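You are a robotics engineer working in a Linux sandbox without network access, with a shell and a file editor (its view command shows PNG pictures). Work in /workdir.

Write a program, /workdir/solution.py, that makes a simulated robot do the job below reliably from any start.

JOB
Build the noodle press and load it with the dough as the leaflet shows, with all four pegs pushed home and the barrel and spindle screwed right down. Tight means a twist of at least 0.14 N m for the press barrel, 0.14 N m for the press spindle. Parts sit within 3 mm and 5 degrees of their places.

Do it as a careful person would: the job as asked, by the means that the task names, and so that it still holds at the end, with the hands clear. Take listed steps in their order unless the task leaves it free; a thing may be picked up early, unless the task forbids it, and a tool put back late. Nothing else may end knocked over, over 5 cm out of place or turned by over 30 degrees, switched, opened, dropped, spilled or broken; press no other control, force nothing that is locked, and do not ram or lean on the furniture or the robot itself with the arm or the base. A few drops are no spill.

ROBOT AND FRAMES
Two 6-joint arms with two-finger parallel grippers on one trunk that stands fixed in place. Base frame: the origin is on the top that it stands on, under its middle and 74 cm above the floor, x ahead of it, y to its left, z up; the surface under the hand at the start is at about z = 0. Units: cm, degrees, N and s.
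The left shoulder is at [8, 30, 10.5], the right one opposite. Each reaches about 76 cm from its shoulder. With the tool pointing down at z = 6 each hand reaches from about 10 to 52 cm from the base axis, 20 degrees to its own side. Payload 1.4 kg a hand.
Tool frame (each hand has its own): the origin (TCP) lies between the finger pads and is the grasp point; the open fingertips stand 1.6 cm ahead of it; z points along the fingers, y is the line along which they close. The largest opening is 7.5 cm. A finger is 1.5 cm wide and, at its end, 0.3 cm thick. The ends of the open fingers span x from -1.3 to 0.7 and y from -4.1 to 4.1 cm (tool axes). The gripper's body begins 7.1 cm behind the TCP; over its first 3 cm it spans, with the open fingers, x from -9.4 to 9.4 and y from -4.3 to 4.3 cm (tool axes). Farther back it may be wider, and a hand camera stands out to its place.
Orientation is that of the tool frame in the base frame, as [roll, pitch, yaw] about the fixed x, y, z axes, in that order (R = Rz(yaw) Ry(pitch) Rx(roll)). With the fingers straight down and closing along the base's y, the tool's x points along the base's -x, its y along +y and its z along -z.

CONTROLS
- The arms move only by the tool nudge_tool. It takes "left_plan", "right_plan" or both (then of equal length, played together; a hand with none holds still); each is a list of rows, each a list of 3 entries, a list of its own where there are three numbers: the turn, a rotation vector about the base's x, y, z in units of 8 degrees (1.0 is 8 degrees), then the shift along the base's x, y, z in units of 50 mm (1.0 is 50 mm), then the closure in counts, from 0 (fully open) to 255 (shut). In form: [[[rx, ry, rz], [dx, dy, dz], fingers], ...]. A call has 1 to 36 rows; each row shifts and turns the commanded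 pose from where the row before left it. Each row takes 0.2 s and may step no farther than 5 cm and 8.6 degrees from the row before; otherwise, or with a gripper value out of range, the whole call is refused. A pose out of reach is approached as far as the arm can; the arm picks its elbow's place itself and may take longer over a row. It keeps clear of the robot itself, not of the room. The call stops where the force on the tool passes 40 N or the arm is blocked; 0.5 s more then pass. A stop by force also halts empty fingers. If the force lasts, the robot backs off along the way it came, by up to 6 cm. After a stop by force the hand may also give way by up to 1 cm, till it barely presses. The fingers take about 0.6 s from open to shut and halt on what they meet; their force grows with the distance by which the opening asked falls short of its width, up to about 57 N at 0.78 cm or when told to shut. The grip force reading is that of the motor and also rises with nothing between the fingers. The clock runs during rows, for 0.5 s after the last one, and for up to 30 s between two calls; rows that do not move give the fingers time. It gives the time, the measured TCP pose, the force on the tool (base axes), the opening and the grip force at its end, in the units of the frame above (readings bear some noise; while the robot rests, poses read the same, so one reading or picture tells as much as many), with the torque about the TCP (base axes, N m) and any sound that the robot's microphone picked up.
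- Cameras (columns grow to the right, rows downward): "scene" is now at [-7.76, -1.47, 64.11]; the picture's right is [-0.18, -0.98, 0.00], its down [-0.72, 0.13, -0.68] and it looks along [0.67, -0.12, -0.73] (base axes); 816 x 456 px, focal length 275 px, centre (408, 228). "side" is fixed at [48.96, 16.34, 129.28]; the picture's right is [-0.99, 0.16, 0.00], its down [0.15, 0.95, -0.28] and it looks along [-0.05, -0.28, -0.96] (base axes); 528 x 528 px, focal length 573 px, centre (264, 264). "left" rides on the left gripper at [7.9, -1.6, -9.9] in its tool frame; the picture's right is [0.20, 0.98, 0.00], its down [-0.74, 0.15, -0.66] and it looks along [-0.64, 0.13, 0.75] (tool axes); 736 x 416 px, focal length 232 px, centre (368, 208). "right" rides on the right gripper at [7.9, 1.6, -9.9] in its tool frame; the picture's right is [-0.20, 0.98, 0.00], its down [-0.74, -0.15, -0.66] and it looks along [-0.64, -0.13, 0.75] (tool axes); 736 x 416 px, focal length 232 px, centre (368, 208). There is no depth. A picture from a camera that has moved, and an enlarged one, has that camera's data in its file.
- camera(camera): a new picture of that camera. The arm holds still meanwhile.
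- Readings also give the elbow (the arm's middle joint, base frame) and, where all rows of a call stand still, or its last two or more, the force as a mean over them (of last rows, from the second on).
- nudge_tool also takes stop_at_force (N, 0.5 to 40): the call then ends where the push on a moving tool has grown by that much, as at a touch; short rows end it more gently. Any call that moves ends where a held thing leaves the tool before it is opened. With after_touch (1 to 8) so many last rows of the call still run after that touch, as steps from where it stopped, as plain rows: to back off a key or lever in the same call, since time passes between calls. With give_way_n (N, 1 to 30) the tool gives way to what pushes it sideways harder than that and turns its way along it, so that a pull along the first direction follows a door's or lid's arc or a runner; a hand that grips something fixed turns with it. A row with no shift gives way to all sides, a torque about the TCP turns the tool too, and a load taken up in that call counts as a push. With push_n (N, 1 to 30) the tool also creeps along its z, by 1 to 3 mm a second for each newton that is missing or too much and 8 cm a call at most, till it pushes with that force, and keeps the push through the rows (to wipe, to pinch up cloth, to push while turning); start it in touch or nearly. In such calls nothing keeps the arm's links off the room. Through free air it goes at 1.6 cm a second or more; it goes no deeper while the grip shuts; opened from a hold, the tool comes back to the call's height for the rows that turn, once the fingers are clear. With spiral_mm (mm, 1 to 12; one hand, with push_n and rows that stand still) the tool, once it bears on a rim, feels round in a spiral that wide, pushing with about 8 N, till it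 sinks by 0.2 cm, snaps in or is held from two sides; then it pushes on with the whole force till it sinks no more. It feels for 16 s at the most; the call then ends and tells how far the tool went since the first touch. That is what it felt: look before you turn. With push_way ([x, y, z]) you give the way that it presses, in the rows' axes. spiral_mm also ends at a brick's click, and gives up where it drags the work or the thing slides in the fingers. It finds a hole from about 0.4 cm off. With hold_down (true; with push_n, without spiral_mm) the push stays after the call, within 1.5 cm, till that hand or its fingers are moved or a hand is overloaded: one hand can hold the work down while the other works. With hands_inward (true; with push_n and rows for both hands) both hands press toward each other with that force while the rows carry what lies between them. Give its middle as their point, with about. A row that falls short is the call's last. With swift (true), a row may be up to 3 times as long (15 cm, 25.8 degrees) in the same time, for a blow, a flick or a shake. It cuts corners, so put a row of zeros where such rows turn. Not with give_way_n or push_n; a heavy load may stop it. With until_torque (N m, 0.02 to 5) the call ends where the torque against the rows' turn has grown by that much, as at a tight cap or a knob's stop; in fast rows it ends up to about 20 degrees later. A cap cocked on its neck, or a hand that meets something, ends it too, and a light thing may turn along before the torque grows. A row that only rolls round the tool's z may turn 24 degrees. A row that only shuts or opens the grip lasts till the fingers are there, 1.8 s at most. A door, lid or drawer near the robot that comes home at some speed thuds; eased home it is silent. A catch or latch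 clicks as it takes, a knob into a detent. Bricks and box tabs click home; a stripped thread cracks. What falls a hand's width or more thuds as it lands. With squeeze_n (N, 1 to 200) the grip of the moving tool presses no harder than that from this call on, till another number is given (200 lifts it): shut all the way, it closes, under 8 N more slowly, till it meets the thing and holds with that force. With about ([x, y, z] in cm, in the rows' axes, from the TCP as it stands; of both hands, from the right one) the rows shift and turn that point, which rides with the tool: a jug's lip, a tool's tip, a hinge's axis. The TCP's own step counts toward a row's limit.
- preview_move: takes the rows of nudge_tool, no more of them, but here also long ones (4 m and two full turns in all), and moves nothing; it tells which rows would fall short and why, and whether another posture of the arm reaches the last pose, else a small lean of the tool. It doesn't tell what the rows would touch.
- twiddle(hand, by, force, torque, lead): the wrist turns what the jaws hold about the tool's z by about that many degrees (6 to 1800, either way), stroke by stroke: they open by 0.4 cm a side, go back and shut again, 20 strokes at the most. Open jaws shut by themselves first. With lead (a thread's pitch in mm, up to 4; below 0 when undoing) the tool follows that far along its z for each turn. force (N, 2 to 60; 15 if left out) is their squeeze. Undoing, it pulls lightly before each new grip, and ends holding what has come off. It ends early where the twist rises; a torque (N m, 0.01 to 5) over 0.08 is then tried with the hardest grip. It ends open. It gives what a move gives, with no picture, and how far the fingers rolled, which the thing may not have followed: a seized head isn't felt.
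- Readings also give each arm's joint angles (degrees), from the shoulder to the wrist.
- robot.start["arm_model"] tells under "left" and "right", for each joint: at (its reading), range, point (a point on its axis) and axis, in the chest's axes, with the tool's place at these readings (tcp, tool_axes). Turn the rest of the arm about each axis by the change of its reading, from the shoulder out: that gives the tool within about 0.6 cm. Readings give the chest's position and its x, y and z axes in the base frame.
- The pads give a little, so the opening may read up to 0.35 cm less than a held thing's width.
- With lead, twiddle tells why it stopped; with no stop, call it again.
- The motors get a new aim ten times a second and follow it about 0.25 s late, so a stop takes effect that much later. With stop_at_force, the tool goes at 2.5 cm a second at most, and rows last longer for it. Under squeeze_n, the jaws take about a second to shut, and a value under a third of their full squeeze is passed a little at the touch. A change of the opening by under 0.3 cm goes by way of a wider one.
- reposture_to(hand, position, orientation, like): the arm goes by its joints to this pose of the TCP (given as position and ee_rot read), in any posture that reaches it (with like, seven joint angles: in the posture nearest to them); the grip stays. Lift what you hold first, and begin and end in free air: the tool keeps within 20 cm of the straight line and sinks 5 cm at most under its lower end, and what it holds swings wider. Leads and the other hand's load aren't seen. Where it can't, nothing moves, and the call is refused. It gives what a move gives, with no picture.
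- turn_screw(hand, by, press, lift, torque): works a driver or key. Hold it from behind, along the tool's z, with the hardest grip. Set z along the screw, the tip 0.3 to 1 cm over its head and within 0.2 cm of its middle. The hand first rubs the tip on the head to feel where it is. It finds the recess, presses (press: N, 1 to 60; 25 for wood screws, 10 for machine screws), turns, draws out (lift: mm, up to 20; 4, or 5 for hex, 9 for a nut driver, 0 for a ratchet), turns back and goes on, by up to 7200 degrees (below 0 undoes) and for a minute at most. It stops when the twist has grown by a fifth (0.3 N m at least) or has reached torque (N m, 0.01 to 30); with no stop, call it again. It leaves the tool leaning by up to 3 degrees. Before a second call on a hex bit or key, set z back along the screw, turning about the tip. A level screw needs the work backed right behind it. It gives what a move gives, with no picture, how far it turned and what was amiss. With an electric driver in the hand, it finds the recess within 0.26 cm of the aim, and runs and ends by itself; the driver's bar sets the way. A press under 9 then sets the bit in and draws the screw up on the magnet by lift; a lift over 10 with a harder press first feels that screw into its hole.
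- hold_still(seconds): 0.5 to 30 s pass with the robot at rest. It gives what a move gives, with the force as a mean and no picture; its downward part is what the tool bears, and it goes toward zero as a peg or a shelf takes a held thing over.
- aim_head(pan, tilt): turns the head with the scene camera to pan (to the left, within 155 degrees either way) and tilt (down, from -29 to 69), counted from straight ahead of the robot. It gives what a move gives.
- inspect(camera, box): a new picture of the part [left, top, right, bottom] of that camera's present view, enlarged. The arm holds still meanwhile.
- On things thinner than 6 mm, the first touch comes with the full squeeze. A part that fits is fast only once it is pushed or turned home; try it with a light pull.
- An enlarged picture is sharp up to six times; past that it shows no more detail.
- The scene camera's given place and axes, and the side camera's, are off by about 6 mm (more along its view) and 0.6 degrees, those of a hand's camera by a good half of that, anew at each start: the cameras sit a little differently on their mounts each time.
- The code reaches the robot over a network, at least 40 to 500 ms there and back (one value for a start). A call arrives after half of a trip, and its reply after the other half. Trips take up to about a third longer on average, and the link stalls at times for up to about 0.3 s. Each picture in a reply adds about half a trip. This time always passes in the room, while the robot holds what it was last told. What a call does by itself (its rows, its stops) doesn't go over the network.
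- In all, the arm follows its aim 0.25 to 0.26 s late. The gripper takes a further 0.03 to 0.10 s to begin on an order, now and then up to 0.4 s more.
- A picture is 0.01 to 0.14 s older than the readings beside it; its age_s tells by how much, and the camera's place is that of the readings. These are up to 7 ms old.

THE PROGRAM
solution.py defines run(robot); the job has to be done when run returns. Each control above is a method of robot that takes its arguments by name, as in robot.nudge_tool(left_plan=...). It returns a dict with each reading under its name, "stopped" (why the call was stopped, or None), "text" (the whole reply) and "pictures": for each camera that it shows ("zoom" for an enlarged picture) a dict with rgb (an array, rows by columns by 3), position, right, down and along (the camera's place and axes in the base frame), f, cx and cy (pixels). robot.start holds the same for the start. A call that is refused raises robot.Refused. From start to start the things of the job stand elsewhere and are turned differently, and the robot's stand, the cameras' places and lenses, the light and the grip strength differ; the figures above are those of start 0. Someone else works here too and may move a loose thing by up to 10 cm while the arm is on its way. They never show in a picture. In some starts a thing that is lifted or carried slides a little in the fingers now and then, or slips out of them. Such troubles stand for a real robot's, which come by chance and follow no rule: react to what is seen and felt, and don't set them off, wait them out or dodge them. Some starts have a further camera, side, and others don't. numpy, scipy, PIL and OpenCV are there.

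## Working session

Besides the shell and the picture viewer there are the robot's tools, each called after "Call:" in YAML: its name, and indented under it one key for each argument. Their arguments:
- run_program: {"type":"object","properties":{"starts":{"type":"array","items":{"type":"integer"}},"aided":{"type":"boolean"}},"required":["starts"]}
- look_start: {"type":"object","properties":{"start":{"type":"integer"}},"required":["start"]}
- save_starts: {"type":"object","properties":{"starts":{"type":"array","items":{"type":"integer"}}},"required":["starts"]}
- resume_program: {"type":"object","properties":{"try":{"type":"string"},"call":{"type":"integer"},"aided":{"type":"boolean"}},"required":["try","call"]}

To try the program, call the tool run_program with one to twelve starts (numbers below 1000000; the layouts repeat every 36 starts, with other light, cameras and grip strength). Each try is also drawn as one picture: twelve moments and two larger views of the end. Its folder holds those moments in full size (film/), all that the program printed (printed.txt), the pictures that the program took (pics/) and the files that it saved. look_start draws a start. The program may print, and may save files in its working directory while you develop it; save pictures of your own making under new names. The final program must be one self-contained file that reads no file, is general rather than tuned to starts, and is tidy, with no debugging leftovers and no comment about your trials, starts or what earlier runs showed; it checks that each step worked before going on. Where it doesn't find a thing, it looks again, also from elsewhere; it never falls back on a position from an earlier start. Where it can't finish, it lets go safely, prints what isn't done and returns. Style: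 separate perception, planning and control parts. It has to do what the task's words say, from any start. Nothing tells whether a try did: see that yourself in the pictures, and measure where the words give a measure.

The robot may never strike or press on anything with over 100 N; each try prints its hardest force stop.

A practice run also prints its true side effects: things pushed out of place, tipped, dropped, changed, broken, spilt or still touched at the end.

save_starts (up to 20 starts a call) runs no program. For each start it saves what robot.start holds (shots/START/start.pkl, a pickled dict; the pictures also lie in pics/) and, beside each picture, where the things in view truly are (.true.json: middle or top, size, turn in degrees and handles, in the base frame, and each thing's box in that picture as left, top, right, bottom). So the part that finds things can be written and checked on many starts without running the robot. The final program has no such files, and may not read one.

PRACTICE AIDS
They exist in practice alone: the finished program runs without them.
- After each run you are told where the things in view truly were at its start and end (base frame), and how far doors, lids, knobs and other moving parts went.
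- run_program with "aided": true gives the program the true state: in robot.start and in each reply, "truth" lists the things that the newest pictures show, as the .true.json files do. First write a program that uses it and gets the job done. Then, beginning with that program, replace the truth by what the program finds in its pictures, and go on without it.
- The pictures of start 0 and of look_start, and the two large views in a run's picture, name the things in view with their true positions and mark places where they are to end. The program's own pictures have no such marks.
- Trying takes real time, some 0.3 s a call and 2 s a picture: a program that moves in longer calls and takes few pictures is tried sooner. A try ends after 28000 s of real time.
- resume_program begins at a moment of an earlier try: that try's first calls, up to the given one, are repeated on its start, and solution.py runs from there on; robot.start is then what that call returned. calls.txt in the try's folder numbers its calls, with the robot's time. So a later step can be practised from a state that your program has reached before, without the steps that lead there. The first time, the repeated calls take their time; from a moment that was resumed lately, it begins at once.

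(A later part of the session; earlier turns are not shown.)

```bash
cd /workdir; cat src/10_geometry.py src/20_shapes.py src/22_hand.py
```

```text
"""Builds the noodle press of the leaflet and loads it with the dough.

The file has these parts: geometry, models, perception, planning, control, and the job.
Units are cm, degrees and N; a pose is a 4 x 4 matrix in the robot's base frame.
"""
import copy
import itertools
import re
from collections import namedtuple

import cv2
import numpy as np
from scipy.spatial import ConvexHull
from scipy.spatial.transform import Rotation

# ======================================================================
# Geometry
# ======================================================================

RAD = np.pi / 180
UP = np.array([0.0, 0.0, 1.0])
ORIGIN = np.eye(4)


def _turn_about(axis, degrees):
    i, j = (axis + 1) % 3, (axis + 2) % 3
    angle = np.asarray(degrees, float) * RAD
    T = np.zeros(angle.shape + (4, 4))
    T[..., axis, axis] = T[..., 3, 3] = 1
    T[..., i, i] = T[..., j, j] = np.cos(angle)
    T[..., j, i] = np.sin(angle)
    T[..., i, j] = -T[..., j, i]
    return T


def rot_x(degrees):
    return _turn_about(0, degrees)


def rot_y(degrees):
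    return _turn_about(1, degrees)


def rot_z(degrees):
    return _turn_about(2, degrees)


def shift(x, y=None, z=None):
    """The pose that only shifts: by three numbers, a vector, or an array of vectors."""
    vector = np.asarray(x if y is None else (x, y, z), float)
    T = np.tile(ORIGIN, vector.shape[:-1] + (1, 1))
    T[..., :3, 3] = vector
    return T


def inverse(T):
    out = np.zeros_like(T)
    out[..., :3, :3] = T[..., :3, :3].swapaxes(-1, -2)
    out[..., :3, 3:] = -out[..., :3, :3] @ T[..., :3, 3:]
    out[..., 3, 3] = 1
    return out


def apply(T, points):
    """Points carried by a pose, or by each of many poses."""
    turned = np.asarray(points, float) @ T[..., :3, :3].swapaxes(-1, -2)
    return turned + (T[:3, 3] if T.ndim == 2 else T[..., None, :3, 3])


def unit(v):
    v = np.asarray(v, float)
    return v / np.maximum(np.linalg.norm(v, axis=-1, keepdims=True), 1e-9)


def length(v):
    return float(np.linalg.norm(v))


def wrap(degrees, period=360.0):
    return (degrees + period / 2) % period - period / 2


def azimuth(v):
    return float(np.arctan2(v[1], v[0]) / RAD)


def yaw_of(T):
    return azimuth(T[:3, 0])


def angle_between(a, b):
    return float(np.arccos(np.clip(unit(a) @ unit(b), -1, 1)) / RAD)


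def tilt_of(T):
    return angle_between(T[:3, 2], UP)


def level(T):
    """The pose with the same origin and heading, standing upright."""
    return shift(T[:3, 3]) @ rot_z(yaw_of(T))


def moved(T, step):
    """T turned about its origin by step[:3] (radians) and shifted by step[3:]; either may be many."""
    step = np.asarray(step, float)
    turn = Rotation.from_rotvec(step[..., :3].copy()).as_matrix() @ T[..., :3, :3]
    out = shift(T[..., :3, 3] + step[..., 3:])
    out[..., :3, :3] = turn
    return out


def step_between(A, B):
    """The step that moves pose A to pose B."""
    turn = Rotation.from_matrix(B[..., :3, :3] @ A[..., :3, :3].swapaxes(-1, -2)).as_rotvec()
    return np.concatenate([turn, B[..., :3, 3] - A[..., :3, 3]], -1)


def distance_between(A, B):
    """How far two poses lie apart: cm and degrees."""
    step = step_between(A, B)
    return length(step[3:]), length(step[:3]) / RAD


def straight(A, B, spacing=1.0):
    """Poses on the straight way from A to B, without A; three degrees count as one cm."""
    move, turn = distance_between(A, B)
    count = int(max(move, turn / 3) / spacing) + 1
    return moved(A, np.outer(np.arange(1, count + 1) / count, step_between(A, B)))


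def turned_about(point, axis, degrees):
    """The motion, or motions, that turn the world about an axis through a point."""
    turn = np.multiply.outer(np.asarray(degrees, float) * RAD, np.r_[unit(axis), 0, 0, 0])
    return moved(shift(point), turn) @ shift(-np.asarray(point, float))


def spread(turn, move):
    """Covariance of a step from standard deviations in degrees and cm."""
    return np.diag(np.r_[np.broadcast_to(turn, 3) * RAD, np.broadcast_to(move, 3)] ** 2)


def carried_over(cov, offset):
    """The covariance of a step for a point that lies at an offset from the one that it is given for."""
    lever = np.eye(6)
    lever[3:, :3] = np.cross(np.eye(3), offset).T
    return lever @ cov @ lever.T


def along(corners, spacing):
    """Points on a chain of straight lines, no farther apart than spacing."""
    corners = np.asarray(corners, float)
    pieces = [np.linspace(a, b, int(length((b - a)[:3]) / spacing) + 1, endpoint=False)
              for a, b in zip(corners, corners[1:])]
    return np.concatenate(pieces + [corners[-1:]])


# ======================================================================
# Models: shapes
# ======================================================================

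def rectangle(hx, hy, z, x=0.0, y=0.0):
    return np.array([[x - hx, y - hy, z], [x + hx, y - hy, z], [x + hx, y + hy, z], [x - hx, y + hy, z]])


class Shape:
    """A rigid thing: convex solids, and the edges that a camera sees on it."""

    def __init__(self, spacing=0.3):
        self.spacing = spacing
        self.corners = []          # vertices of each convex solid
        self.planes = []           # its faces as rows (normal, offset)
        self.points = np.zeros((0, 3))
        self.tangents = np.zeros((0, 3))
        self.weights = np.zeros(0)
        self.cones = []            # (frame, r0, z0, r1, z1, spacing): their outlines depend on the view
        self._bounds = []

    def solid(self, corners):
        corners = np.asarray(corners, float)
        self.corners.append(corners)
        self.planes.append(np.unique(np.round(ConvexHull(corners).equations, 5), axis=0))
        return self

    def block(self, low, high):
        return self.solid(list(itertools.product(*zip(low, high))))

    def _stack(self, rims, heights):
        """One solid for each run of rims between two steps."""
        cuts = [0] + [k + 1 for k in range(len(rims) - 1) if heights[k + 1] == heights[k]] + [len(rims)]
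        for a, b in zip(cuts, cuts[1:]):
            self.solid(np.concatenate(rims[a:b]))

    def mark(self, points, tangents, weight):
        points = np.asarray(points, float)
        self.points = np.r_[self.points, points]
        self.tangents = np.r_[self.tangents, np.broadcast_to(tangents, points.shape)]
        self.weights = np.r_[self.weights, np.full(len(points), weight)]

    def line(self, a, b, weight=1.0):
        a, b = np.asarray(a, float), np.asarray(b, float)
        if length(b - a) > 0.2:
            count = int(np.ceil(np.clip(length(b - a) / self.spacing, 1, 30)))
            self.mark(a + np.outer((np.arange(count) + 0.5) / count, b - a), unit(b - a), weight)

    def loop(self, corners, weight=1.0):
        for a, b in zip(corners, np.roll(corners, -1, axis=0)):
            self.line(a, b, weight)

    def ring(self, radius, z, weight=1.0, frame=ORIGIN):
        count = int(np.clip(2 * np.pi * radius / self.spacing, 16, 80))
        angle = np.arange(count) * 2 * np.pi / count
        c, s = np.cos(angle), np.sin(angle)
        self.mark(apply(frame, np.c_[radius * c, radius * s, np.full(count, z)]),
                  np.c_[-s, c, 0 * c] @ frame[:3, :3].T, weight)

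    def loft(self, sections, frame=ORIGIN, weight=1.0):
        """A square bar from sections (z, half width along x, half width along y)."""
        rims = [apply(frame, rectangle(hx, hy, z)) for z, hx, hy in sections]
        for k, rim in enumerate(rims):
            near = [sections[n] for n in (k - 1, k + 1) if 0 <= n < len(sections)]
            for side in range(4):
                across = 2 if side % 2 == 0 else 1
                flush = len(near) == 2 and all(n[across] == sections[k][across] for n in near)
                if not flush:
                    self.line(rim[side], rim[(side + 1) % 4], weight * (1.0 if len(near) == 1 else 0.4))
        for lower, upper in zip(rims, rims[1:]):
            for a, b in zip(lower, upper):
                self.line(a, b, weight)
        self._stack(rims, [section[0] for section in sections])
        return self

    def lathe(self, profile, frame=ORIGIN):
        """A turned body from profile points (radius, z, weight of the ring there)."""
        circle = rot_z(np.arange(16) * 22.5)[:, :3, 0]
        for radius, z, weight in profile:
            if weight:
                self.ring(radius, z, weight, frame)
        for (r0, z0, _), (r1, z1, _) in zip(profile, profile[1:]):
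            if z1 - z0 > 0.35:
                self.cones.append((frame, r0, z0, r1, z1, self.spacing))
        self._stack([apply(frame, circle * r + UP * z) for r, z, _ in profile], [p[1] for p in profile])
        return self

    def joined(self, other, T):
        """A new shape of this one and another that stands in it at T."""
        both, back = Shape(), inverse(T)
        both.corners = self.corners + [apply(T, corners) for corners in other.corners]
        both.planes = self.planes + [planes @ back for planes in other.planes]
        both.points = np.r_[self.points, apply(T, other.points)]
        both.tangents = np.r_[self.tangents, other.tangents @ T[:3, :3].T]
        both.weights = np.r_[self.weights, other.weights]
        both.cones = self.cones + [(T @ cone[0],) + cone[1:] for cone in other.cones]
        return both

    def edges(self, eye):
        """Points, tangents and weights of the edges and outlines for an eye in the shape's frame."""
        points, tangents, weights = [self.points], [self.tangents], [self.weights]
        for frame, r0, z0, r1, z1, spacing in self.cones:
            e = apply(inverse(frame), eye)
            cosine = (r0 + (r1 - r0) / (z1 - z0) * (e[2] - z0)) / max(length(e[:2]), 1e-6)
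            if abs(cosine) < 0.98:
                count = int(np.ceil(np.hypot(z1 - z0, r1 - r0) / spacing))
                for side in (-1, 1):
                    angle = np.arctan2(e[1], e[0]) + side * np.arccos(cosine)
                    out = np.array([np.cos(angle), np.sin(angle), 0])
                    a, b = apply(frame, [out * r0 + UP * z0, out * r1 + UP * z1])
                    points.append(a + np.outer((np.arange(count) + 0.5) / count, b - a))
                    tangents.append(np.tile(unit(b - a), (count, 1)))
                    weights.append(np.ones(count))
        return np.concatenate(points), np.concatenate(tangents), np.concatenate(weights)

    def on_outline(self, eye, points, tangents):
        side = 0.06 * unit(np.cross(tangents, points - eye))
        left, right = (self.hides(eye, eye + 3 * (points + s * side - eye), 0.0) for s in (1, -1))
        return left != right

    def visible_edges(self, eye, count):
        """About count edge points that the eye sees; those of the outline weigh most."""
        points, tangents, weights = self.edges(eye)
        seen = np.flatnonzero(~self.hides(eye, points))
        seen = seen[::len(seen) // count + 1]
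        points, tangents = points[seen], tangents[seen]
        return points, tangents, np.where(self.on_outline(eye, points, tangents), 1.0, 0.6 * weights[seen])

    def hides(self, eye, points, grow=-0.02):
        """Which points lie behind the shape for this eye; all in the shape's frame."""
        hidden = np.zeros(len(points), bool)
        rays = points - eye
        heading = unit(rays)
        for planes, (centre, radius) in zip(self.planes, self.bounds()):
            aside = (centre - eye) @ (centre - eye) - (heading @ (centre - eye)) ** 2
            near = np.flatnonzero(aside < (radius + 2 * abs(grow)) ** 2)
            if len(near):
                start = planes[:, :3] @ eye + planes[:, 3] - grow
                rate = rays[near] @ planes[:, :3].T
                with np.errstate(divide='ignore', invalid='ignore'):
                    cross = -start / rate
                enter = np.where(rate < 0, cross, 0).max(1)
                leave = np.where(rate >= 0, cross, 1).min(1)
                hidden[near] |= np.maximum(enter, 0) < np.minimum(leave, 1)
        return hidden

    def bounds(self):
        """A ball round each solid."""
        for corners in self.corners[len(self._bounds):]:
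            centre = (corners.min(0) + corners.max(0)) / 2
            self._bounds.append((centre, np.linalg.norm(corners - centre, axis=1).max()))
        return self._bounds

    def vertices(self):
        return np.concatenate(self.corners)

    def middle(self):
        vertices = self.vertices()
        return (vertices.min(0) + vertices.max(0)) / 2

    def skin(self, spacing):
        """Evenly spread points on the edges and faces, to test the shape against others."""
        pool = [self.vertices(), self.points, self.core(400, 1.0)]
        kept = []
        for point in np.concatenate(pool):
            if not kept or np.linalg.norm(np.array(kept) - point, axis=1).min() > spacing:
                kept.append(point)
        return np.array(kept)

    def core(self, count, size=0.75):
        """Points inside the solids, each shrunk to this size."""
        random = np.random.default_rng(0)
        areas = np.array([ConvexHull(corners).area for corners in self.corners])
        points = []
        for corners, share in zip(self.corners, areas / areas.sum()):
            a, b = corners[random.integers(len(corners), size=(2, int(count * share) + 1))]
            mixed = a + (b - a) * random.random((len(a), 1))
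            points.append(corners.mean(0) + size * (mixed - corners.mean(0)))
        return np.concatenate(points)


class Obstacles:
    """Convex solids in the base frame."""
    FAR = 3.0

    def __init__(self, bodies):
        corners = [apply(T, points) for shape, T in bodies for points in shape.corners]
        self.planes = [planes @ inverse(T) for shape, T in bodies for planes in shape.planes]
        self.low = np.array([points.min(0) for points in corners]).reshape(-1, 3)
        self.high = np.array([points.max(0) for points in corners]).reshape(-1, 3)

    def gap(self, centres, radii=0.0):
        """For each row of balls, the least gap to the solids, up to FAR."""
        gaps = np.full(len(centres), self.FAR)
        reach = self.FAR + np.max(radii)
        low, high = centres.min(1) - reach, centres.max(1) + reach
        near = np.all((low[:, None] < self.high) & (high[:, None] > self.low), -1)
        for k in np.flatnonzero(near.any(0)):
            rows, planes = near[:, k], self.planes[k].astype(np.float32)
            points = centres[rows].astype(np.float32)
            outside = (planes[:, :3] @ points.reshape(-1, 3).T + planes[:, 3:]).max(0).reshape(len(points), -1)
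            gaps[rows] = np.minimum(gaps[rows], (outside - radii).min(1))
        return gaps


# ======================================================================
# Models: the hand and the arm
# ======================================================================

OPEN = 7.5
FINGER_FRONT = [(0.65, 1.55, 0.3), (0.6, -1.2, 0.8), (0.6, -5.2, 2.45), (0.6, -6.2, 2.5)]    # x, z, thickness
FINGER_BACK = [(-0.45, 1.55, 0.3), (-1.4, 0.5, 0.4), (-3.0, -1.25, 0.7), (-6.0, -3.6, 1.6), (-9.4, -4.8, 2.4)]


def finger_outline():
    """The edges of the open fingers that their own camera sees against the background."""
    shape = Shape(0.17)
    for side in (-1, 1):
        for chain in ([(0.594, 0.405, 1.0), (0.623, 0.785, -1.216), (0.597, 2.461, -5.2)],
                      [(-1.4, 0.009, 0.515), (-3.0, 0.106, -1.253), (-5.0, 0.252, -3.5)]):
            points = (np.array(chain) + [0, OPEN / 2, 0]) * [1, side, 1]
                shape.line(a, b)
        shape.mark([[0.703, side * (OPEN / 2 + 0.214), 1.39]], [0, 1, 0], 4.0)
    shape.corners.append(shape.points)
    return shape


def hand_shape(opening):
    """The hand's bulk, as far as it hides things from cameras."""
    shape = Shape().block((-9.5, -4.4, -8.2), (0.8, 4.4, -6.2)).block((-7.6, -3.2, -20), (-1.2, 3.2, -8.2))
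    for side in (-1, 1):
        for outline in (FINGER_FRONT[:2] + FINGER_BACK[:3], FINGER_FRONT[1:] + FINGER_BACK[2:]):
            shape.solid([(x, side * (opening / 2 + t * k), z) for x, z, t in outline for k in (0, 1)])
    return shape


def _finger_points():
    """Points on the edges of the finger on the side of +y, with the hand shut."""
    chains = [along([(x, k * t, z) for x, z, t in edge], spacing)
              for edge, spacing in ((FINGER_FRONT, 1.0), (FINGER_BACK, 1.1)) for k in (0, 1)]
    chains.append(along([(0.6, 2.5, -6), (-9.4, 2.5, -6)], 1.5))
    chains.append(along([(-1.0, 0.75, -1.0), (-3.0, 1.7, -3.6), (-5.0, 2.3, -5.0)], 1.3))
    return np.concatenate(chains)


FINGER_POINTS = _finger_points()
PALM_BALLS = np.concatenate([      # x, y, z, radius
    along([(0, -3.6, -7.2, 1), (0, 3.6, -7.2, 1), (-8.7, 3.6, -7.2, 1), (-8.7, -3.6, -7.2, 1),
           (-1.5, -3.6, -7.2, 1)], 2),
    along([(-4.4, 0, -10, 3.3), (-4.4, 0, -17, 3.3)], 2.5), [(-8, 0, -9.2, 2)]])
LINK_BALLS = {      # by the joint that carries them
    1: along([(0, 0, 13, 4.3), (-1, 0, 26.4, 5.2)], 5),
    2: along([(-5, 0, 1, 4.8), (-6, 0, 12, 3.9), (-6, 0, 24.5, 3.9)], 4),
    3: np.array([(0, 0, 3.5, 4.0), (0, 0, 7.4, 3.8), (-4.5, 0, 7.4, 3.9), (-7.5, 0, 7.4, 3.9)])}


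def camera_balls(place):
    """Balls round a hand camera at this place in the tool frame, and round its stalk."""
    centre = np.asarray(place) + [0.7, 0, -0.8]
    return np.r_[along([(0, 0, -11.8, 0.9), np.r_[centre + [-1.5, 0, -0.3], 0.9]], 2), [np.r_[centre, 1.7]]]


class Linkage:
    """One arm's six joints, as its motors read them."""
    LOW = np.array([-148.0, -88, 2, -88, 2, -118])
    HIGH = np.array([173.0, 118, 175, 88, 178, 118])
    UPPER_ARM, FOREARM, WRIST = 26.4, np.array([-6, 0, 24.5]), 7.4
    TOOL = np.array([4.4, 0, 16.62])
    CROOK = np.arctan2(6, 24.5) / RAD

    def __init__(self, side):
        self.sign = 1 if side == 'left' else -1
        self.foot = np.array([6, 30 * self.sign, 10.5])

    def frames(self, q):
        """The frame behind each joint, and the tool's, for one posture or many."""
        q, s = np.asarray(q, float), self.sign
        frames = [shift(self.foot) @ rot_z(-s * q[..., 0])]
        for link in (shift(2, 0, 0) @ rot_y(q[..., 1]), shift(0, 0, self.UPPER_ARM) @ rot_y(q[..., 2]),
                     shift(self.FOREARM) @ rot_y(q[..., 3]), shift(0, 0, self.WRIST) @ rot_x(s * (90 - q[..., 4])),
                     rot_z(-s * q[..., 5]), shift(self.TOOL)):
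            frames.append(frames[-1] @ link)
        return frames

    def tool(self, q):
        return self.frames(q)[-1]

    def axes(self, q):
        """Direction and a point of each joint's axis, and the tool's pose."""
        frames = self.frames(q)
        picks = zip(frames, (2, 1, 1, 1, 0, 2), (-self.sign, 1, 1, 1, -self.sign, -self.sign))
        directions = np.stack([sign * frame[..., :3, column] for frame, column, sign in picks], -2)
        return directions, np.stack([frame[..., :3, 3] for frame in frames[:6]], -2), frames[6]

    def solve(self, T):
        """Joint angles for tool poses; not numbers where the arm is too short."""
        wrist = T[..., :3, 3] - T[..., :3, :3] @ self.TOOL - self.foot
        heading = np.arctan2(wrist[..., 1], wrist[..., 0]) / RAD
        M = rot_z(-heading) @ T
        swing = np.arcsin(np.clip(-M[..., 1, 2], -1, 1)) / RAD
        pitch = (np.arctan2(M[..., 0, 2], M[..., 2, 2]) / RAD + 60) % 360 - 60
        N = rot_x(-swing) @ rot_y(-pitch) @ M
        roll = np.arctan2(N[..., 1, 0], N[..., 0, 0]) / RAD
        out = np.hypot(wrist[..., 0], wrist[..., 1]) - 2 - self.WRIST * np.sin(pitch * RAD)
        up = wrist[..., 2] - self.WRIST * np.cos(pitch * RAD)
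        a, b = self.UPPER_ARM, length(self.FOREARM)
        with np.errstate(invalid='ignore'):
            bend = np.arccos((out ** 2 + up ** 2 - a * a - b * b) / (2 * a * b))
        shoulder = (np.arctan2(out, up) - np.arctan2(b * np.sin(bend), a + b * np.cos(bend))) / RAD
        elbow = bend / RAD + self.CROOK
        return np.stack([-self.sign * heading, shoulder, elbow, pitch - shoulder - elbow,
                         90 - self.sign * swing, -self.sign * roll], -1)

    def margin(self, q):
        """Degrees left to the nearest limit or singular posture."""
        lean = np.cumsum(q[..., 1:4], -1) * RAD
        out = (2 + self.UPPER_ARM * np.sin(lean[..., 0]) + self.WRIST * np.sin(lean[..., 2])
               + length(self.FOREARM) * np.sin(lean[..., 1] - self.CROOK * RAD))
        free = np.minimum(q - self.LOW, self.HIGH - q).min(-1)
        free = np.min([free, q[..., 2] - self.CROOK - 10, 2 * (out - 9), 84 - abs(q[..., 4] - 90)], 0)
        return np.nan_to_num(free, nan=-99.0)

    def gravity(self, q, load):
        """About the torque (N m) of the arm's weight and of a load (N) at each joint."""
        directions, points, tool = self.axes(q)
        tip = tool[..., :3, 3]
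        weights = [(1, points[..., 1:3, :].mean(-2), 12.8), (2, points[..., 2:4, :].mean(-2), 9.8),
                   (3, points[..., 3:5, :].mean(-2), 4.4), (4, points[..., 4, :], 3.9),
                   (5, tip - 9 * tool[..., :3, 2], 6.4), (5, tip, load)]
        torque = np.zeros(points.shape[:-1])
        for joint, centre, weight in weights:
            lever = np.cross(centre[..., None, :] - points, -UP * weight) / 100
            torque[..., :joint + 1] += np.sum(lever * directions, -1)[..., :joint + 1]
        return torque
```

```bash
cd /workdir; cat src/25_parts.py src/28_world.py
```

```text
# ======================================================================
# Models: the parts of the press, where they go, and what else is on the table
# ======================================================================

# With a blind grip the hand camera can't see the part go into its seat.
Grip = namedtuple('Grip', 'pose width cost blind', defaults=[False])


def hand_at(point, heading, tilt, pad=(0.1, 0.9)):
    """The tool, leaning toward heading by tilt and closing level, with this spot (x, z) of its pads at point."""
    return shift(point) @ rot_z(heading) @ rot_y(180 - tilt) @ shift(-pad[0], 0, -pad[1])


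def tips_at(x, floor, heading, tilt):
    """Like hand_at, above the point (x, 0), with the fingertips reaching down to floor."""
    T = hand_at((x, 0, 0), heading, tilt)
    lowest = apply(T, [(x, 0, z) for x, z, _ in (FINGER_FRONT[0], FINGER_BACK[0])])[:, 2].min()
    return shift(0, 0, floor - lowest) @ T


class Kind:
    """A sort of thing. period is its symmetry about z in degrees, 0 if it is round."""

    def __init__(self, name, shape, colour, period, grips=(), lying=(), weight=0.0, squeeze=200.0):
        self.name, self.shape, self.colour, self.period = name, shape, colour, period
        self.weight, self.squeeze = weight, squeeze
        self.grips = list(grips)
        self.turns = rot_z(np.arange(0, 360, period or 15))
        self.rests = [ORIGIN] + [self.laid(turn) for turn in lying]
        self.skin = shape.skin(max(0.9, np.ptp(shape.vertices(), axis=0).max() / 14))
        self.core = shape.core(30)
        self.bulk = length(np.ptp(shape.vertices(), axis=0))

    def laid(self, turn):
        """The thing turned so, with its lowest point on a surface and its middle over the origin."""
        middle = apply(turn, self.shape.middle())
        return shift(-middle[0], -middle[1], -apply(turn, self.shape.vertices())[:, 2].min()) @ turn


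POST_X = 8.0
BASE_TOP, TENON = 2.7, 2.0
BED_Z, BEAM_Z, POST_TOP = 8.8, 21.4, 26.0
BED_TOP, BEAM_TOP = BED_Z + 1.7, BEAM_Z + 2.0
COLLAR_TOP = BED_Z + 2.57
DIE_Z = COLLAR_TOP - 0.54
DOUGH_Z = DIE_Z + 1.5
PLUNGER_Z = DOUGH_Z + 2.8
BARREL_TOP = BED_TOP + 6.2


def board(half_width, height, slot):
    shape = Shape(0.5).loft([(0, 11.5, half_width), (height, 11.5, half_width)])
    for side in (-1, 1):
        shape.loop(rectangle(0.86, slot, height, side * POST_X), 1.6)
    shape.spacing = 0.3
    return shape


def make_base():
    shape = board(5.5, BASE_TOP, 1.56).lathe([(3.5, BASE_TOP, 0.2), (3.5, 3.2, 0.25)])
    grips = [Grip(tips_at(0, BASE_TOP + 0.05, heading, tilt), 7.0, (tilt / 25) ** 2)
             for heading in range(0, 360, 15) for tilt in (0, 10, 20, 30, 40)]
    return Kind('base', shape, 'red wood', 180, grips, weight=6.7)


def make_post():
    shape = Shape(0.4).loft([(0, 0.5, 1.2), (0.4, 0.8, 1.5), (TENON, 0.8, 1.5), (TENON, 0.8, 2.79), (8.1, 0.8, 2.79),
                             (8.1, 0.8, 1.8), (20.2, 0.8, 1.8), (20.7, 0.8, 1.5), (20.7, 0.8, 1.2), (24.8, 0.8, 1.2),
                             (25.3, 0.5, 0.9)])
    for x, z in itertools.product((-0.8, 0.8), (9.86, 22.68)):
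        shape.loop([(x, -0.54, z), (x, 0.54, z), (x, 0.54, z + 1.1), (x, -0.54, z + 1.1)], 1.6)
    grips = [Grip(hand_at((0, y, z), 90, tilt, (0, 0.2)), 1.6, abs(tilt - 62) / 30)
             for y, z, tilt in ((-1.6, 6.2, 56), (-0.6, 6.2, 62), (-0.3, 6.6, 69))]
    grips += [Grip(hand_at((0, 0, z), 90, tilt, (0, -0.3)), 1.6, 0.5, True)
              for z, tilt in ((16, 50), (12.5, 62), (12.5, 75), (12.5, 90), (16, 90))]
    grips += [Grip(hand_at((0, 0, 12.5), 0, tilt, (0.2, 1.1)), 3.6, 1 + abs(tilt - 75) / 60, True)
              for tilt in (55, 70, 90, 110)]
    return Kind('post', shape, 'pale wood', 180, grips, [rot_y(90)], weight=1.0)


def make_bowl():
    shape = Shape(0.35).lathe([(2.95, 0, 1), (4.73, 2.24, 0.15), (5.0, 4.4, 1.6)])
    wall = shift(4.8, 0, 3.6) @ rot_y(7) @ shift(0, 0, -3.6)
    grips = [Grip(wall @ tips_at(0, 2.8, heading, tilt), 0.3, abs(tilt) / 40)
             for heading in (-90, 90) for tilt in (0, 15, 30, 42)]
    return Kind('bowl', shape, 'steel', 0, grips, weight=0.8, squeeze=30)


def make_bed():
    shape = board(2.8, 1.7, 1.88).lathe([(1.95, 1.7, 0.8), (1.95, 2.57, 1.5)])
    shape.ring(1.6, 2.57, 1.5)
    grips = [Grip(tips_at(0, 1.78, heading, tilt), 3.9, abs(heading - 90) / 90)
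             for heading in range(0, 180, 15) for tilt in (0, 20, 35, 41, 47)]
    return Kind('bed', shape, 'red wood', 180, grips, weight=2.2)


def make_beam():
    shape = board(2.1, 2.0, 1.27)
    shape.ring(1.4, 2.0, 1.5)
    shape.ring(0.75, 2.0, 1.5)
    grips = [Grip(tips_at(x, 0.35, 0, tilt), 4.2, abs(x) / 3)
             for x in (0, -2.5) for tilt in (-15, 0, 20, 35, 41, 46)]
    return Kind('beam', shape, 'red wood', 180, grips, [rot_x(90)], weight=1.9)


def make_peg():
    shape = Shape(0.2).loft([(0.03, 0.77, 0.77), (1.77, 0.77, 0.77)], shift(-1.6, 0, 0), 0.25)
    shape.loft([(-0.83, 0.46, 0.47), (1.7, 0.46, 0.47), (2.4, 0.26, 0.26)], shift(0, 0, 0.46) @ rot_y(90), 0.25)
    grips = [Grip(tips_at(-1.7, 0.3, 0, tilt), 1.55, 0) for tilt in (-15, 0, 20, 35, 43, 47)]
    grips += [Grip(tips_at(-1.6, 0.3, 180, tilt), 1.55, 0.3) for tilt in (-15, 0, 20, 35)]
    grips += [Grip(tips_at(-1.6, 1.02, heading, tilt), 1.55, 0.6) for heading in (-90, 90) for tilt in (32, 40, 47)]
    return Kind('peg', shape, 'dark wood', 360, grips, [rot_x(90), rot_x(-90), rot_x(180)], weight=0.1)


# The open hand round a peg's head and its post, above the shaft; the hand shuts to push the peg home.
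PINCHES = [Grip(tips_at(-1.4, 1.25, heading, tilt), 5.7, abs(tilt - 75) / 40)
           for heading in (-90, 90) for tilt in (45, 55, 65, 75, 86)]
PINCH_MIDDLE, PINCH_WIDTH = -0.79, 3.17


def make_die():
    shape = Shape(0.2).lathe([(1.38, 0, 0.4), (1.57, 0.2, 0.4), (1.57, 0.54, 0), (1.95, 0.54, 1), (1.95, 1.35, 0.4),
                              (1.8, 1.5, 0.6)])
    grips = [Grip(tips_at(0, 0.65, 0, tilt), 3.9, abs(tilt - 15) / 40) for tilt in (0, 15, 30, 42)]
    return Kind('die', shape, 'brass', 0, grips, [rot_y(180)], weight=1.0, squeeze=30)


def make_barrel():
    shape = Shape(0.25).lathe([(2.4, 0, 1), (2.4, 6.2, 1)])
    shape.ring(2.15, 6.2, 1.5)
    grips = [Grip(tips_at(0, 3.4, 0, tilt), 4.8, abs(tilt - 35) / 40) for tilt in (0, 20, 35, 45, 55)]
    return Kind('barrel', shape, 'brass', 0, grips, [rot_y(90), rot_y(180)], weight=2.4, squeeze=30)


def make_dough():
    shape = Shape(0.2).lathe([(1.49, 0, 0.3), (1.8, 0.3, 0.6), (1.8, 2.5, 0.6), (1.49, 2.8, 0.6)])
    grips = [Grip(tips_at(0, 1.3, 0, tilt), 3.6, abs(tilt - 25) / 40) for tilt in (0, 20, 32, 45)]
    return Kind('dough', shape, 'white', 0, grips, [rot_y(90)], weight=0.3, squeeze=3.5)


def make_plunger():
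    shape = Shape(0.2).lathe([(1.72, 0, 0.3), (1.9, 0.18, 0.6), (1.9, 1.4, 1), (1.0, 1.4, 0.4), (1.0, 4.6, 0.4),
                              (0.8, 4.8, 0.4)])
    grips = [Grip(tips_at(0, 2.6, 0, tilt), 2.0, abs(tilt - 25) / 40) for tilt in (0, 20, 32, 45, 55)]
    return Kind('plunger', shape, 'pale wood', 0, grips, [rot_y(105), rot_y(180)], weight=0.2, squeeze=25)


def make_spindle():
    shape = Shape(0.25).lathe([(0.65, 0, 1), (0.65, 5.5, 0), (1.5, 5.5, 1), (1.5, 7.5, 0.5), (1.3, 7.7, 0.6)])
    shape.spacing = 0.12
    for side in (-1, 1):
        shape.lathe([(0.4, 1.45, 0.4), (0.4, 3.0, 1)], shift(0, 0, 6.6) @ rot_y(90 * side))
    grips = [Grip(tips_at(0, 5.6, heading, tilt), 3.0, abs(heading) / 40)
             for heading in (-20, 0, 20) for tilt in (0, 20, 38, 46, 54)]
    grips += [Grip(hand_at((0, 0, 3.0), 90, tilt), 1.3, 2) for tilt in (70, 85, 100)]
    return Kind('spindle', shape, 'brass', 180, grips, [rot_x(90)], weight=2.0)


TRAY_FLOOR, TRAY_RIM = 0.5, 1.3


def make_tray(name):
    """A tray with its block; the leaflet stands behind the one for the fittings."""
    shape = Shape(1.0)
    for side in (-1, 1):
        shape.block((12.3 * side, -16.7, 0), (12.72 * side, 16.7, TRAY_RIM - 0.1))
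        shape.block((-12.7, 16.3 * side, 0), (12.7, 16.72 * side, TRAY_RIM - 0.1))
        for x, y, z in ((12.88, 16.87, TRAY_RIM), (12.75, 16.78, 0.05)):
            shape.line((x * side, -15, z), (x * side, 15, z), 1.5)
            shape.line((-11, y * side, z), (11, y * side, z), 1.5)
    shape.spacing = 0.6
    if name == 'frame tray':
        shape.loft([(TRAY_FLOOR, 8, 3), (2.6, 8, 3)], shift(0, 11, 0), 0.5)
    else:
        shape.loft([(TRAY_FLOOR, 2.2, 2.2), (3.1, 2.2, 2.2)], shift(7.5, 11, 0), 0.5)
    kind = Kind(name, shape, 'tray wood', 360)
    kind.core = np.array([(x, y, TRAY_FLOOR) for x in np.linspace(-11, 11, 6) for y in np.linspace(-15, 15, 7)])
    return kind


BASE, POST, BOWL, BED, BEAM, PEG = make_base(), make_post(), make_bowl(), make_bed(), make_beam(), make_peg()
DIE, BARREL, DOUGH, PLUNGER, SPINDLE = make_die(), make_barrel(), make_dough(), make_plunger(), make_spindle()
FRAME_TRAY, FITTINGS_TRAY = make_tray('frame tray'), make_tray('fittings tray')
KIT = {BASE: 1, BED: 1, BEAM: 1, POST: 2, BOWL: 1, BARREL: 1, DIE: 1, SPINDLE: 1, DOUGH: 1, PLUNGER: 1, PEG: 4}


TURNING_GRIPS = {BARREL: [Grip(tips_at(0, 3.6, 0, tilt), 4.8, tilt / 100) for tilt in (10, 20, 30, 40, 50)],
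                 SPINDLE: [Grip(tips_at(0, 5.75, 0, tilt), 6.0, tilt / 100) for tilt in (30, 36, 42, 48, 55)]}


class Seat:
    """A part's place in the base's frame.

    The part comes from the direction entry, meets the press when it is travel cm away,
    and stays in the hand till it is drop cm away."""

    def __init__(self, name, kind, pose, entry, travel, drop):
        self.name, self.kind, self.pose = name, kind, pose
        self.entry, self.travel, self.drop = entry, travel, drop


def seat_from_above(name, kind, x, z, meets, drop=0.0):
    return Seat(name, kind, shift(x, 0, z), UP, meets - z, drop)


def peg_seat(name, side, z):
    pose = shift(side * POST_X, 0, z) @ rot_z(90 + 90 * side)
    return Seat(name, PEG, pose, np.array([side, 0.0, 0.0]), 3.2, 2.15)


LEAFLET_ORDER = [
    seat_from_above('first post', POST, -POST_X, BASE_TOP - TENON, BASE_TOP),
    seat_from_above('second post', POST, POST_X, BASE_TOP - TENON, BASE_TOP),
    seat_from_above('bowl', BOWL, 0, BASE_TOP, BASE_TOP + 0.5),
    seat_from_above('bed', BED, 0, BED_Z, POST_TOP),
    peg_seat('first lower peg', -1, BED_TOP),
    peg_seat('second lower peg', 1, BED_TOP),
    seat_from_above('die', DIE, 0, DIE_Z, COLLAR_TOP),
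    seat_from_above('barrel', BARREL, 0, BED_TOP, DOUGH_Z),
    seat_from_above('dough', DOUGH, 0, DOUGH_Z, BARREL_TOP, BARREL_TOP - DOUGH_Z - 1.1),
    seat_from_above('plunger', PLUNGER, 0, PLUNGER_Z, BARREL_TOP),
    seat_from_above('beam', BEAM, 0, BEAM_Z, POST_TOP),
    peg_seat('first upper peg', -1, BEAM_TOP),
    peg_seat('second upper peg', 1, BEAM_TOP),
    seat_from_above('spindle', SPINDLE, 0, PLUNGER_Z + 4.8, BEAM_TOP, 2.5)]


class Estimate:
    """A pose with the covariance of its error; without one it counts as known."""

    def __init__(self, T, cov=None):
        self.T = T.copy()
        self.cov = cov


class Thing(Estimate):
    """A thing on the table. The base's shape grows as parts are added to it."""

    def __init__(self, kind, T):
        super().__init__(T)
        self.kind, self.shape = kind, kind.shape

    @property
    def centre(self):
        return apply(self.T, self.kind.shape.middle())

    def bottom(self):
        return apply(self.T, self.shape.vertices())[:, 2].min()

    def upright(self):
        return tilt_of(self.T) < 20


def make_feet(margin):
    shape = Shape()
    for y in (-30, 30):
        shape.block((2 - margin, y - 10.3 - margin, 0), (10 + margin, y + 10.3 + margin, 1.5 + margin))
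        shape.lathe([(5.2 + margin, 0, 0), (5.2 + margin, 14 + margin, 0)], shift(6, y, 0))
    return shape


ARM_FEET = make_feet(0.0)
WALL = Shape().block((70, -150, -5), (90, 150, 100))
CAMERA_POLE = Shape().lathe([(6.2, 0, 0), (6.2, 10, 0), (4.0, 14, 0)])
CAMERA_POLE.lathe([(3.3, 0, 0), (3.3, 65, 0)], shift(0.5, 0, 10) @ rot_y(-11))
FIXTURES = ARM_FEET.joined(WALL, ORIGIN).joined(CAMERA_POLE, ORIGIN)
# The room that the leaning leaflet takes, in the frame of the fittings tray.
LEAFLET = Shape().solid([(x, y, z) for x in (-24, 24) for y, z in ((18.3, 0), (31, 30), (45, 0), (45, 30))])


class World:
    """What is known to be on the table; a part in a hand isn't among it."""

    def __init__(self):
        self.things = []
        self.seated = {}      # for each seat that is taken, its part's pose in the base's frame

    def all(self, *kinds):
        return [thing for thing in self.things if thing.kind in kinds]

    def one(self, kind):
        return next(iter(self.all(kind)), None)

    def set_seat(self, seat, T):
        """Makes a part one with the base, at this pose in its frame; None takes it off again."""
        self.seated[seat] = T
        self.seated = {seat: T for seat, T in self.seated.items() if T is not None}
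        self.one(BASE).shape = self.press_shape()

    def press_shape(self, without=()):
        shape = BASE.shape
        for seat, T in self.seated.items():
            if seat not in without:
                shape = shape.joined(seat.kind.shape, T)
        return shape

    def new_thing(self, kind, T):
        thing = Thing(kind, T)
        if kind is BASE:
            thing.shape = self.press_shape()
        return thing

    def missing(self):
        """How many parts of each kind are neither on the table nor in the press."""
        known = [thing.kind for thing in self.things] + [seat.kind for seat in self.seated]
        return {kind: count - known.count(kind) for kind, count in KIT.items() if count > known.count(kind)}

    def trays(self):
        return self.all(FRAME_TRAY, FITTINGS_TRAY)

    def floor_at(self, points):
        """The height of the surface under points."""
        floor = np.zeros(np.shape(points)[:-1])
        for tray in self.trays():
            local = np.abs(apply(inverse(tray.T), points))
            floor = np.where((local[..., 0] < 12.8) & (local[..., 1] < 16.8), TRAY_FLOOR, floor)
        return floor

    def bodies(self, without=()):
        """Shape and pose of all that stands in an arm's way, without some things or the parts in some seats."""
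        bodies = [(self.press_shape(without) if thing.kind is BASE else thing.shape, thing.T)
                  for thing in self.things if thing not in without]
        return bodies + [(LEAFLET, tray.T) for tray in self.all(FITTINGS_TRAY)] + [(FIXTURES, ORIGIN)]
```

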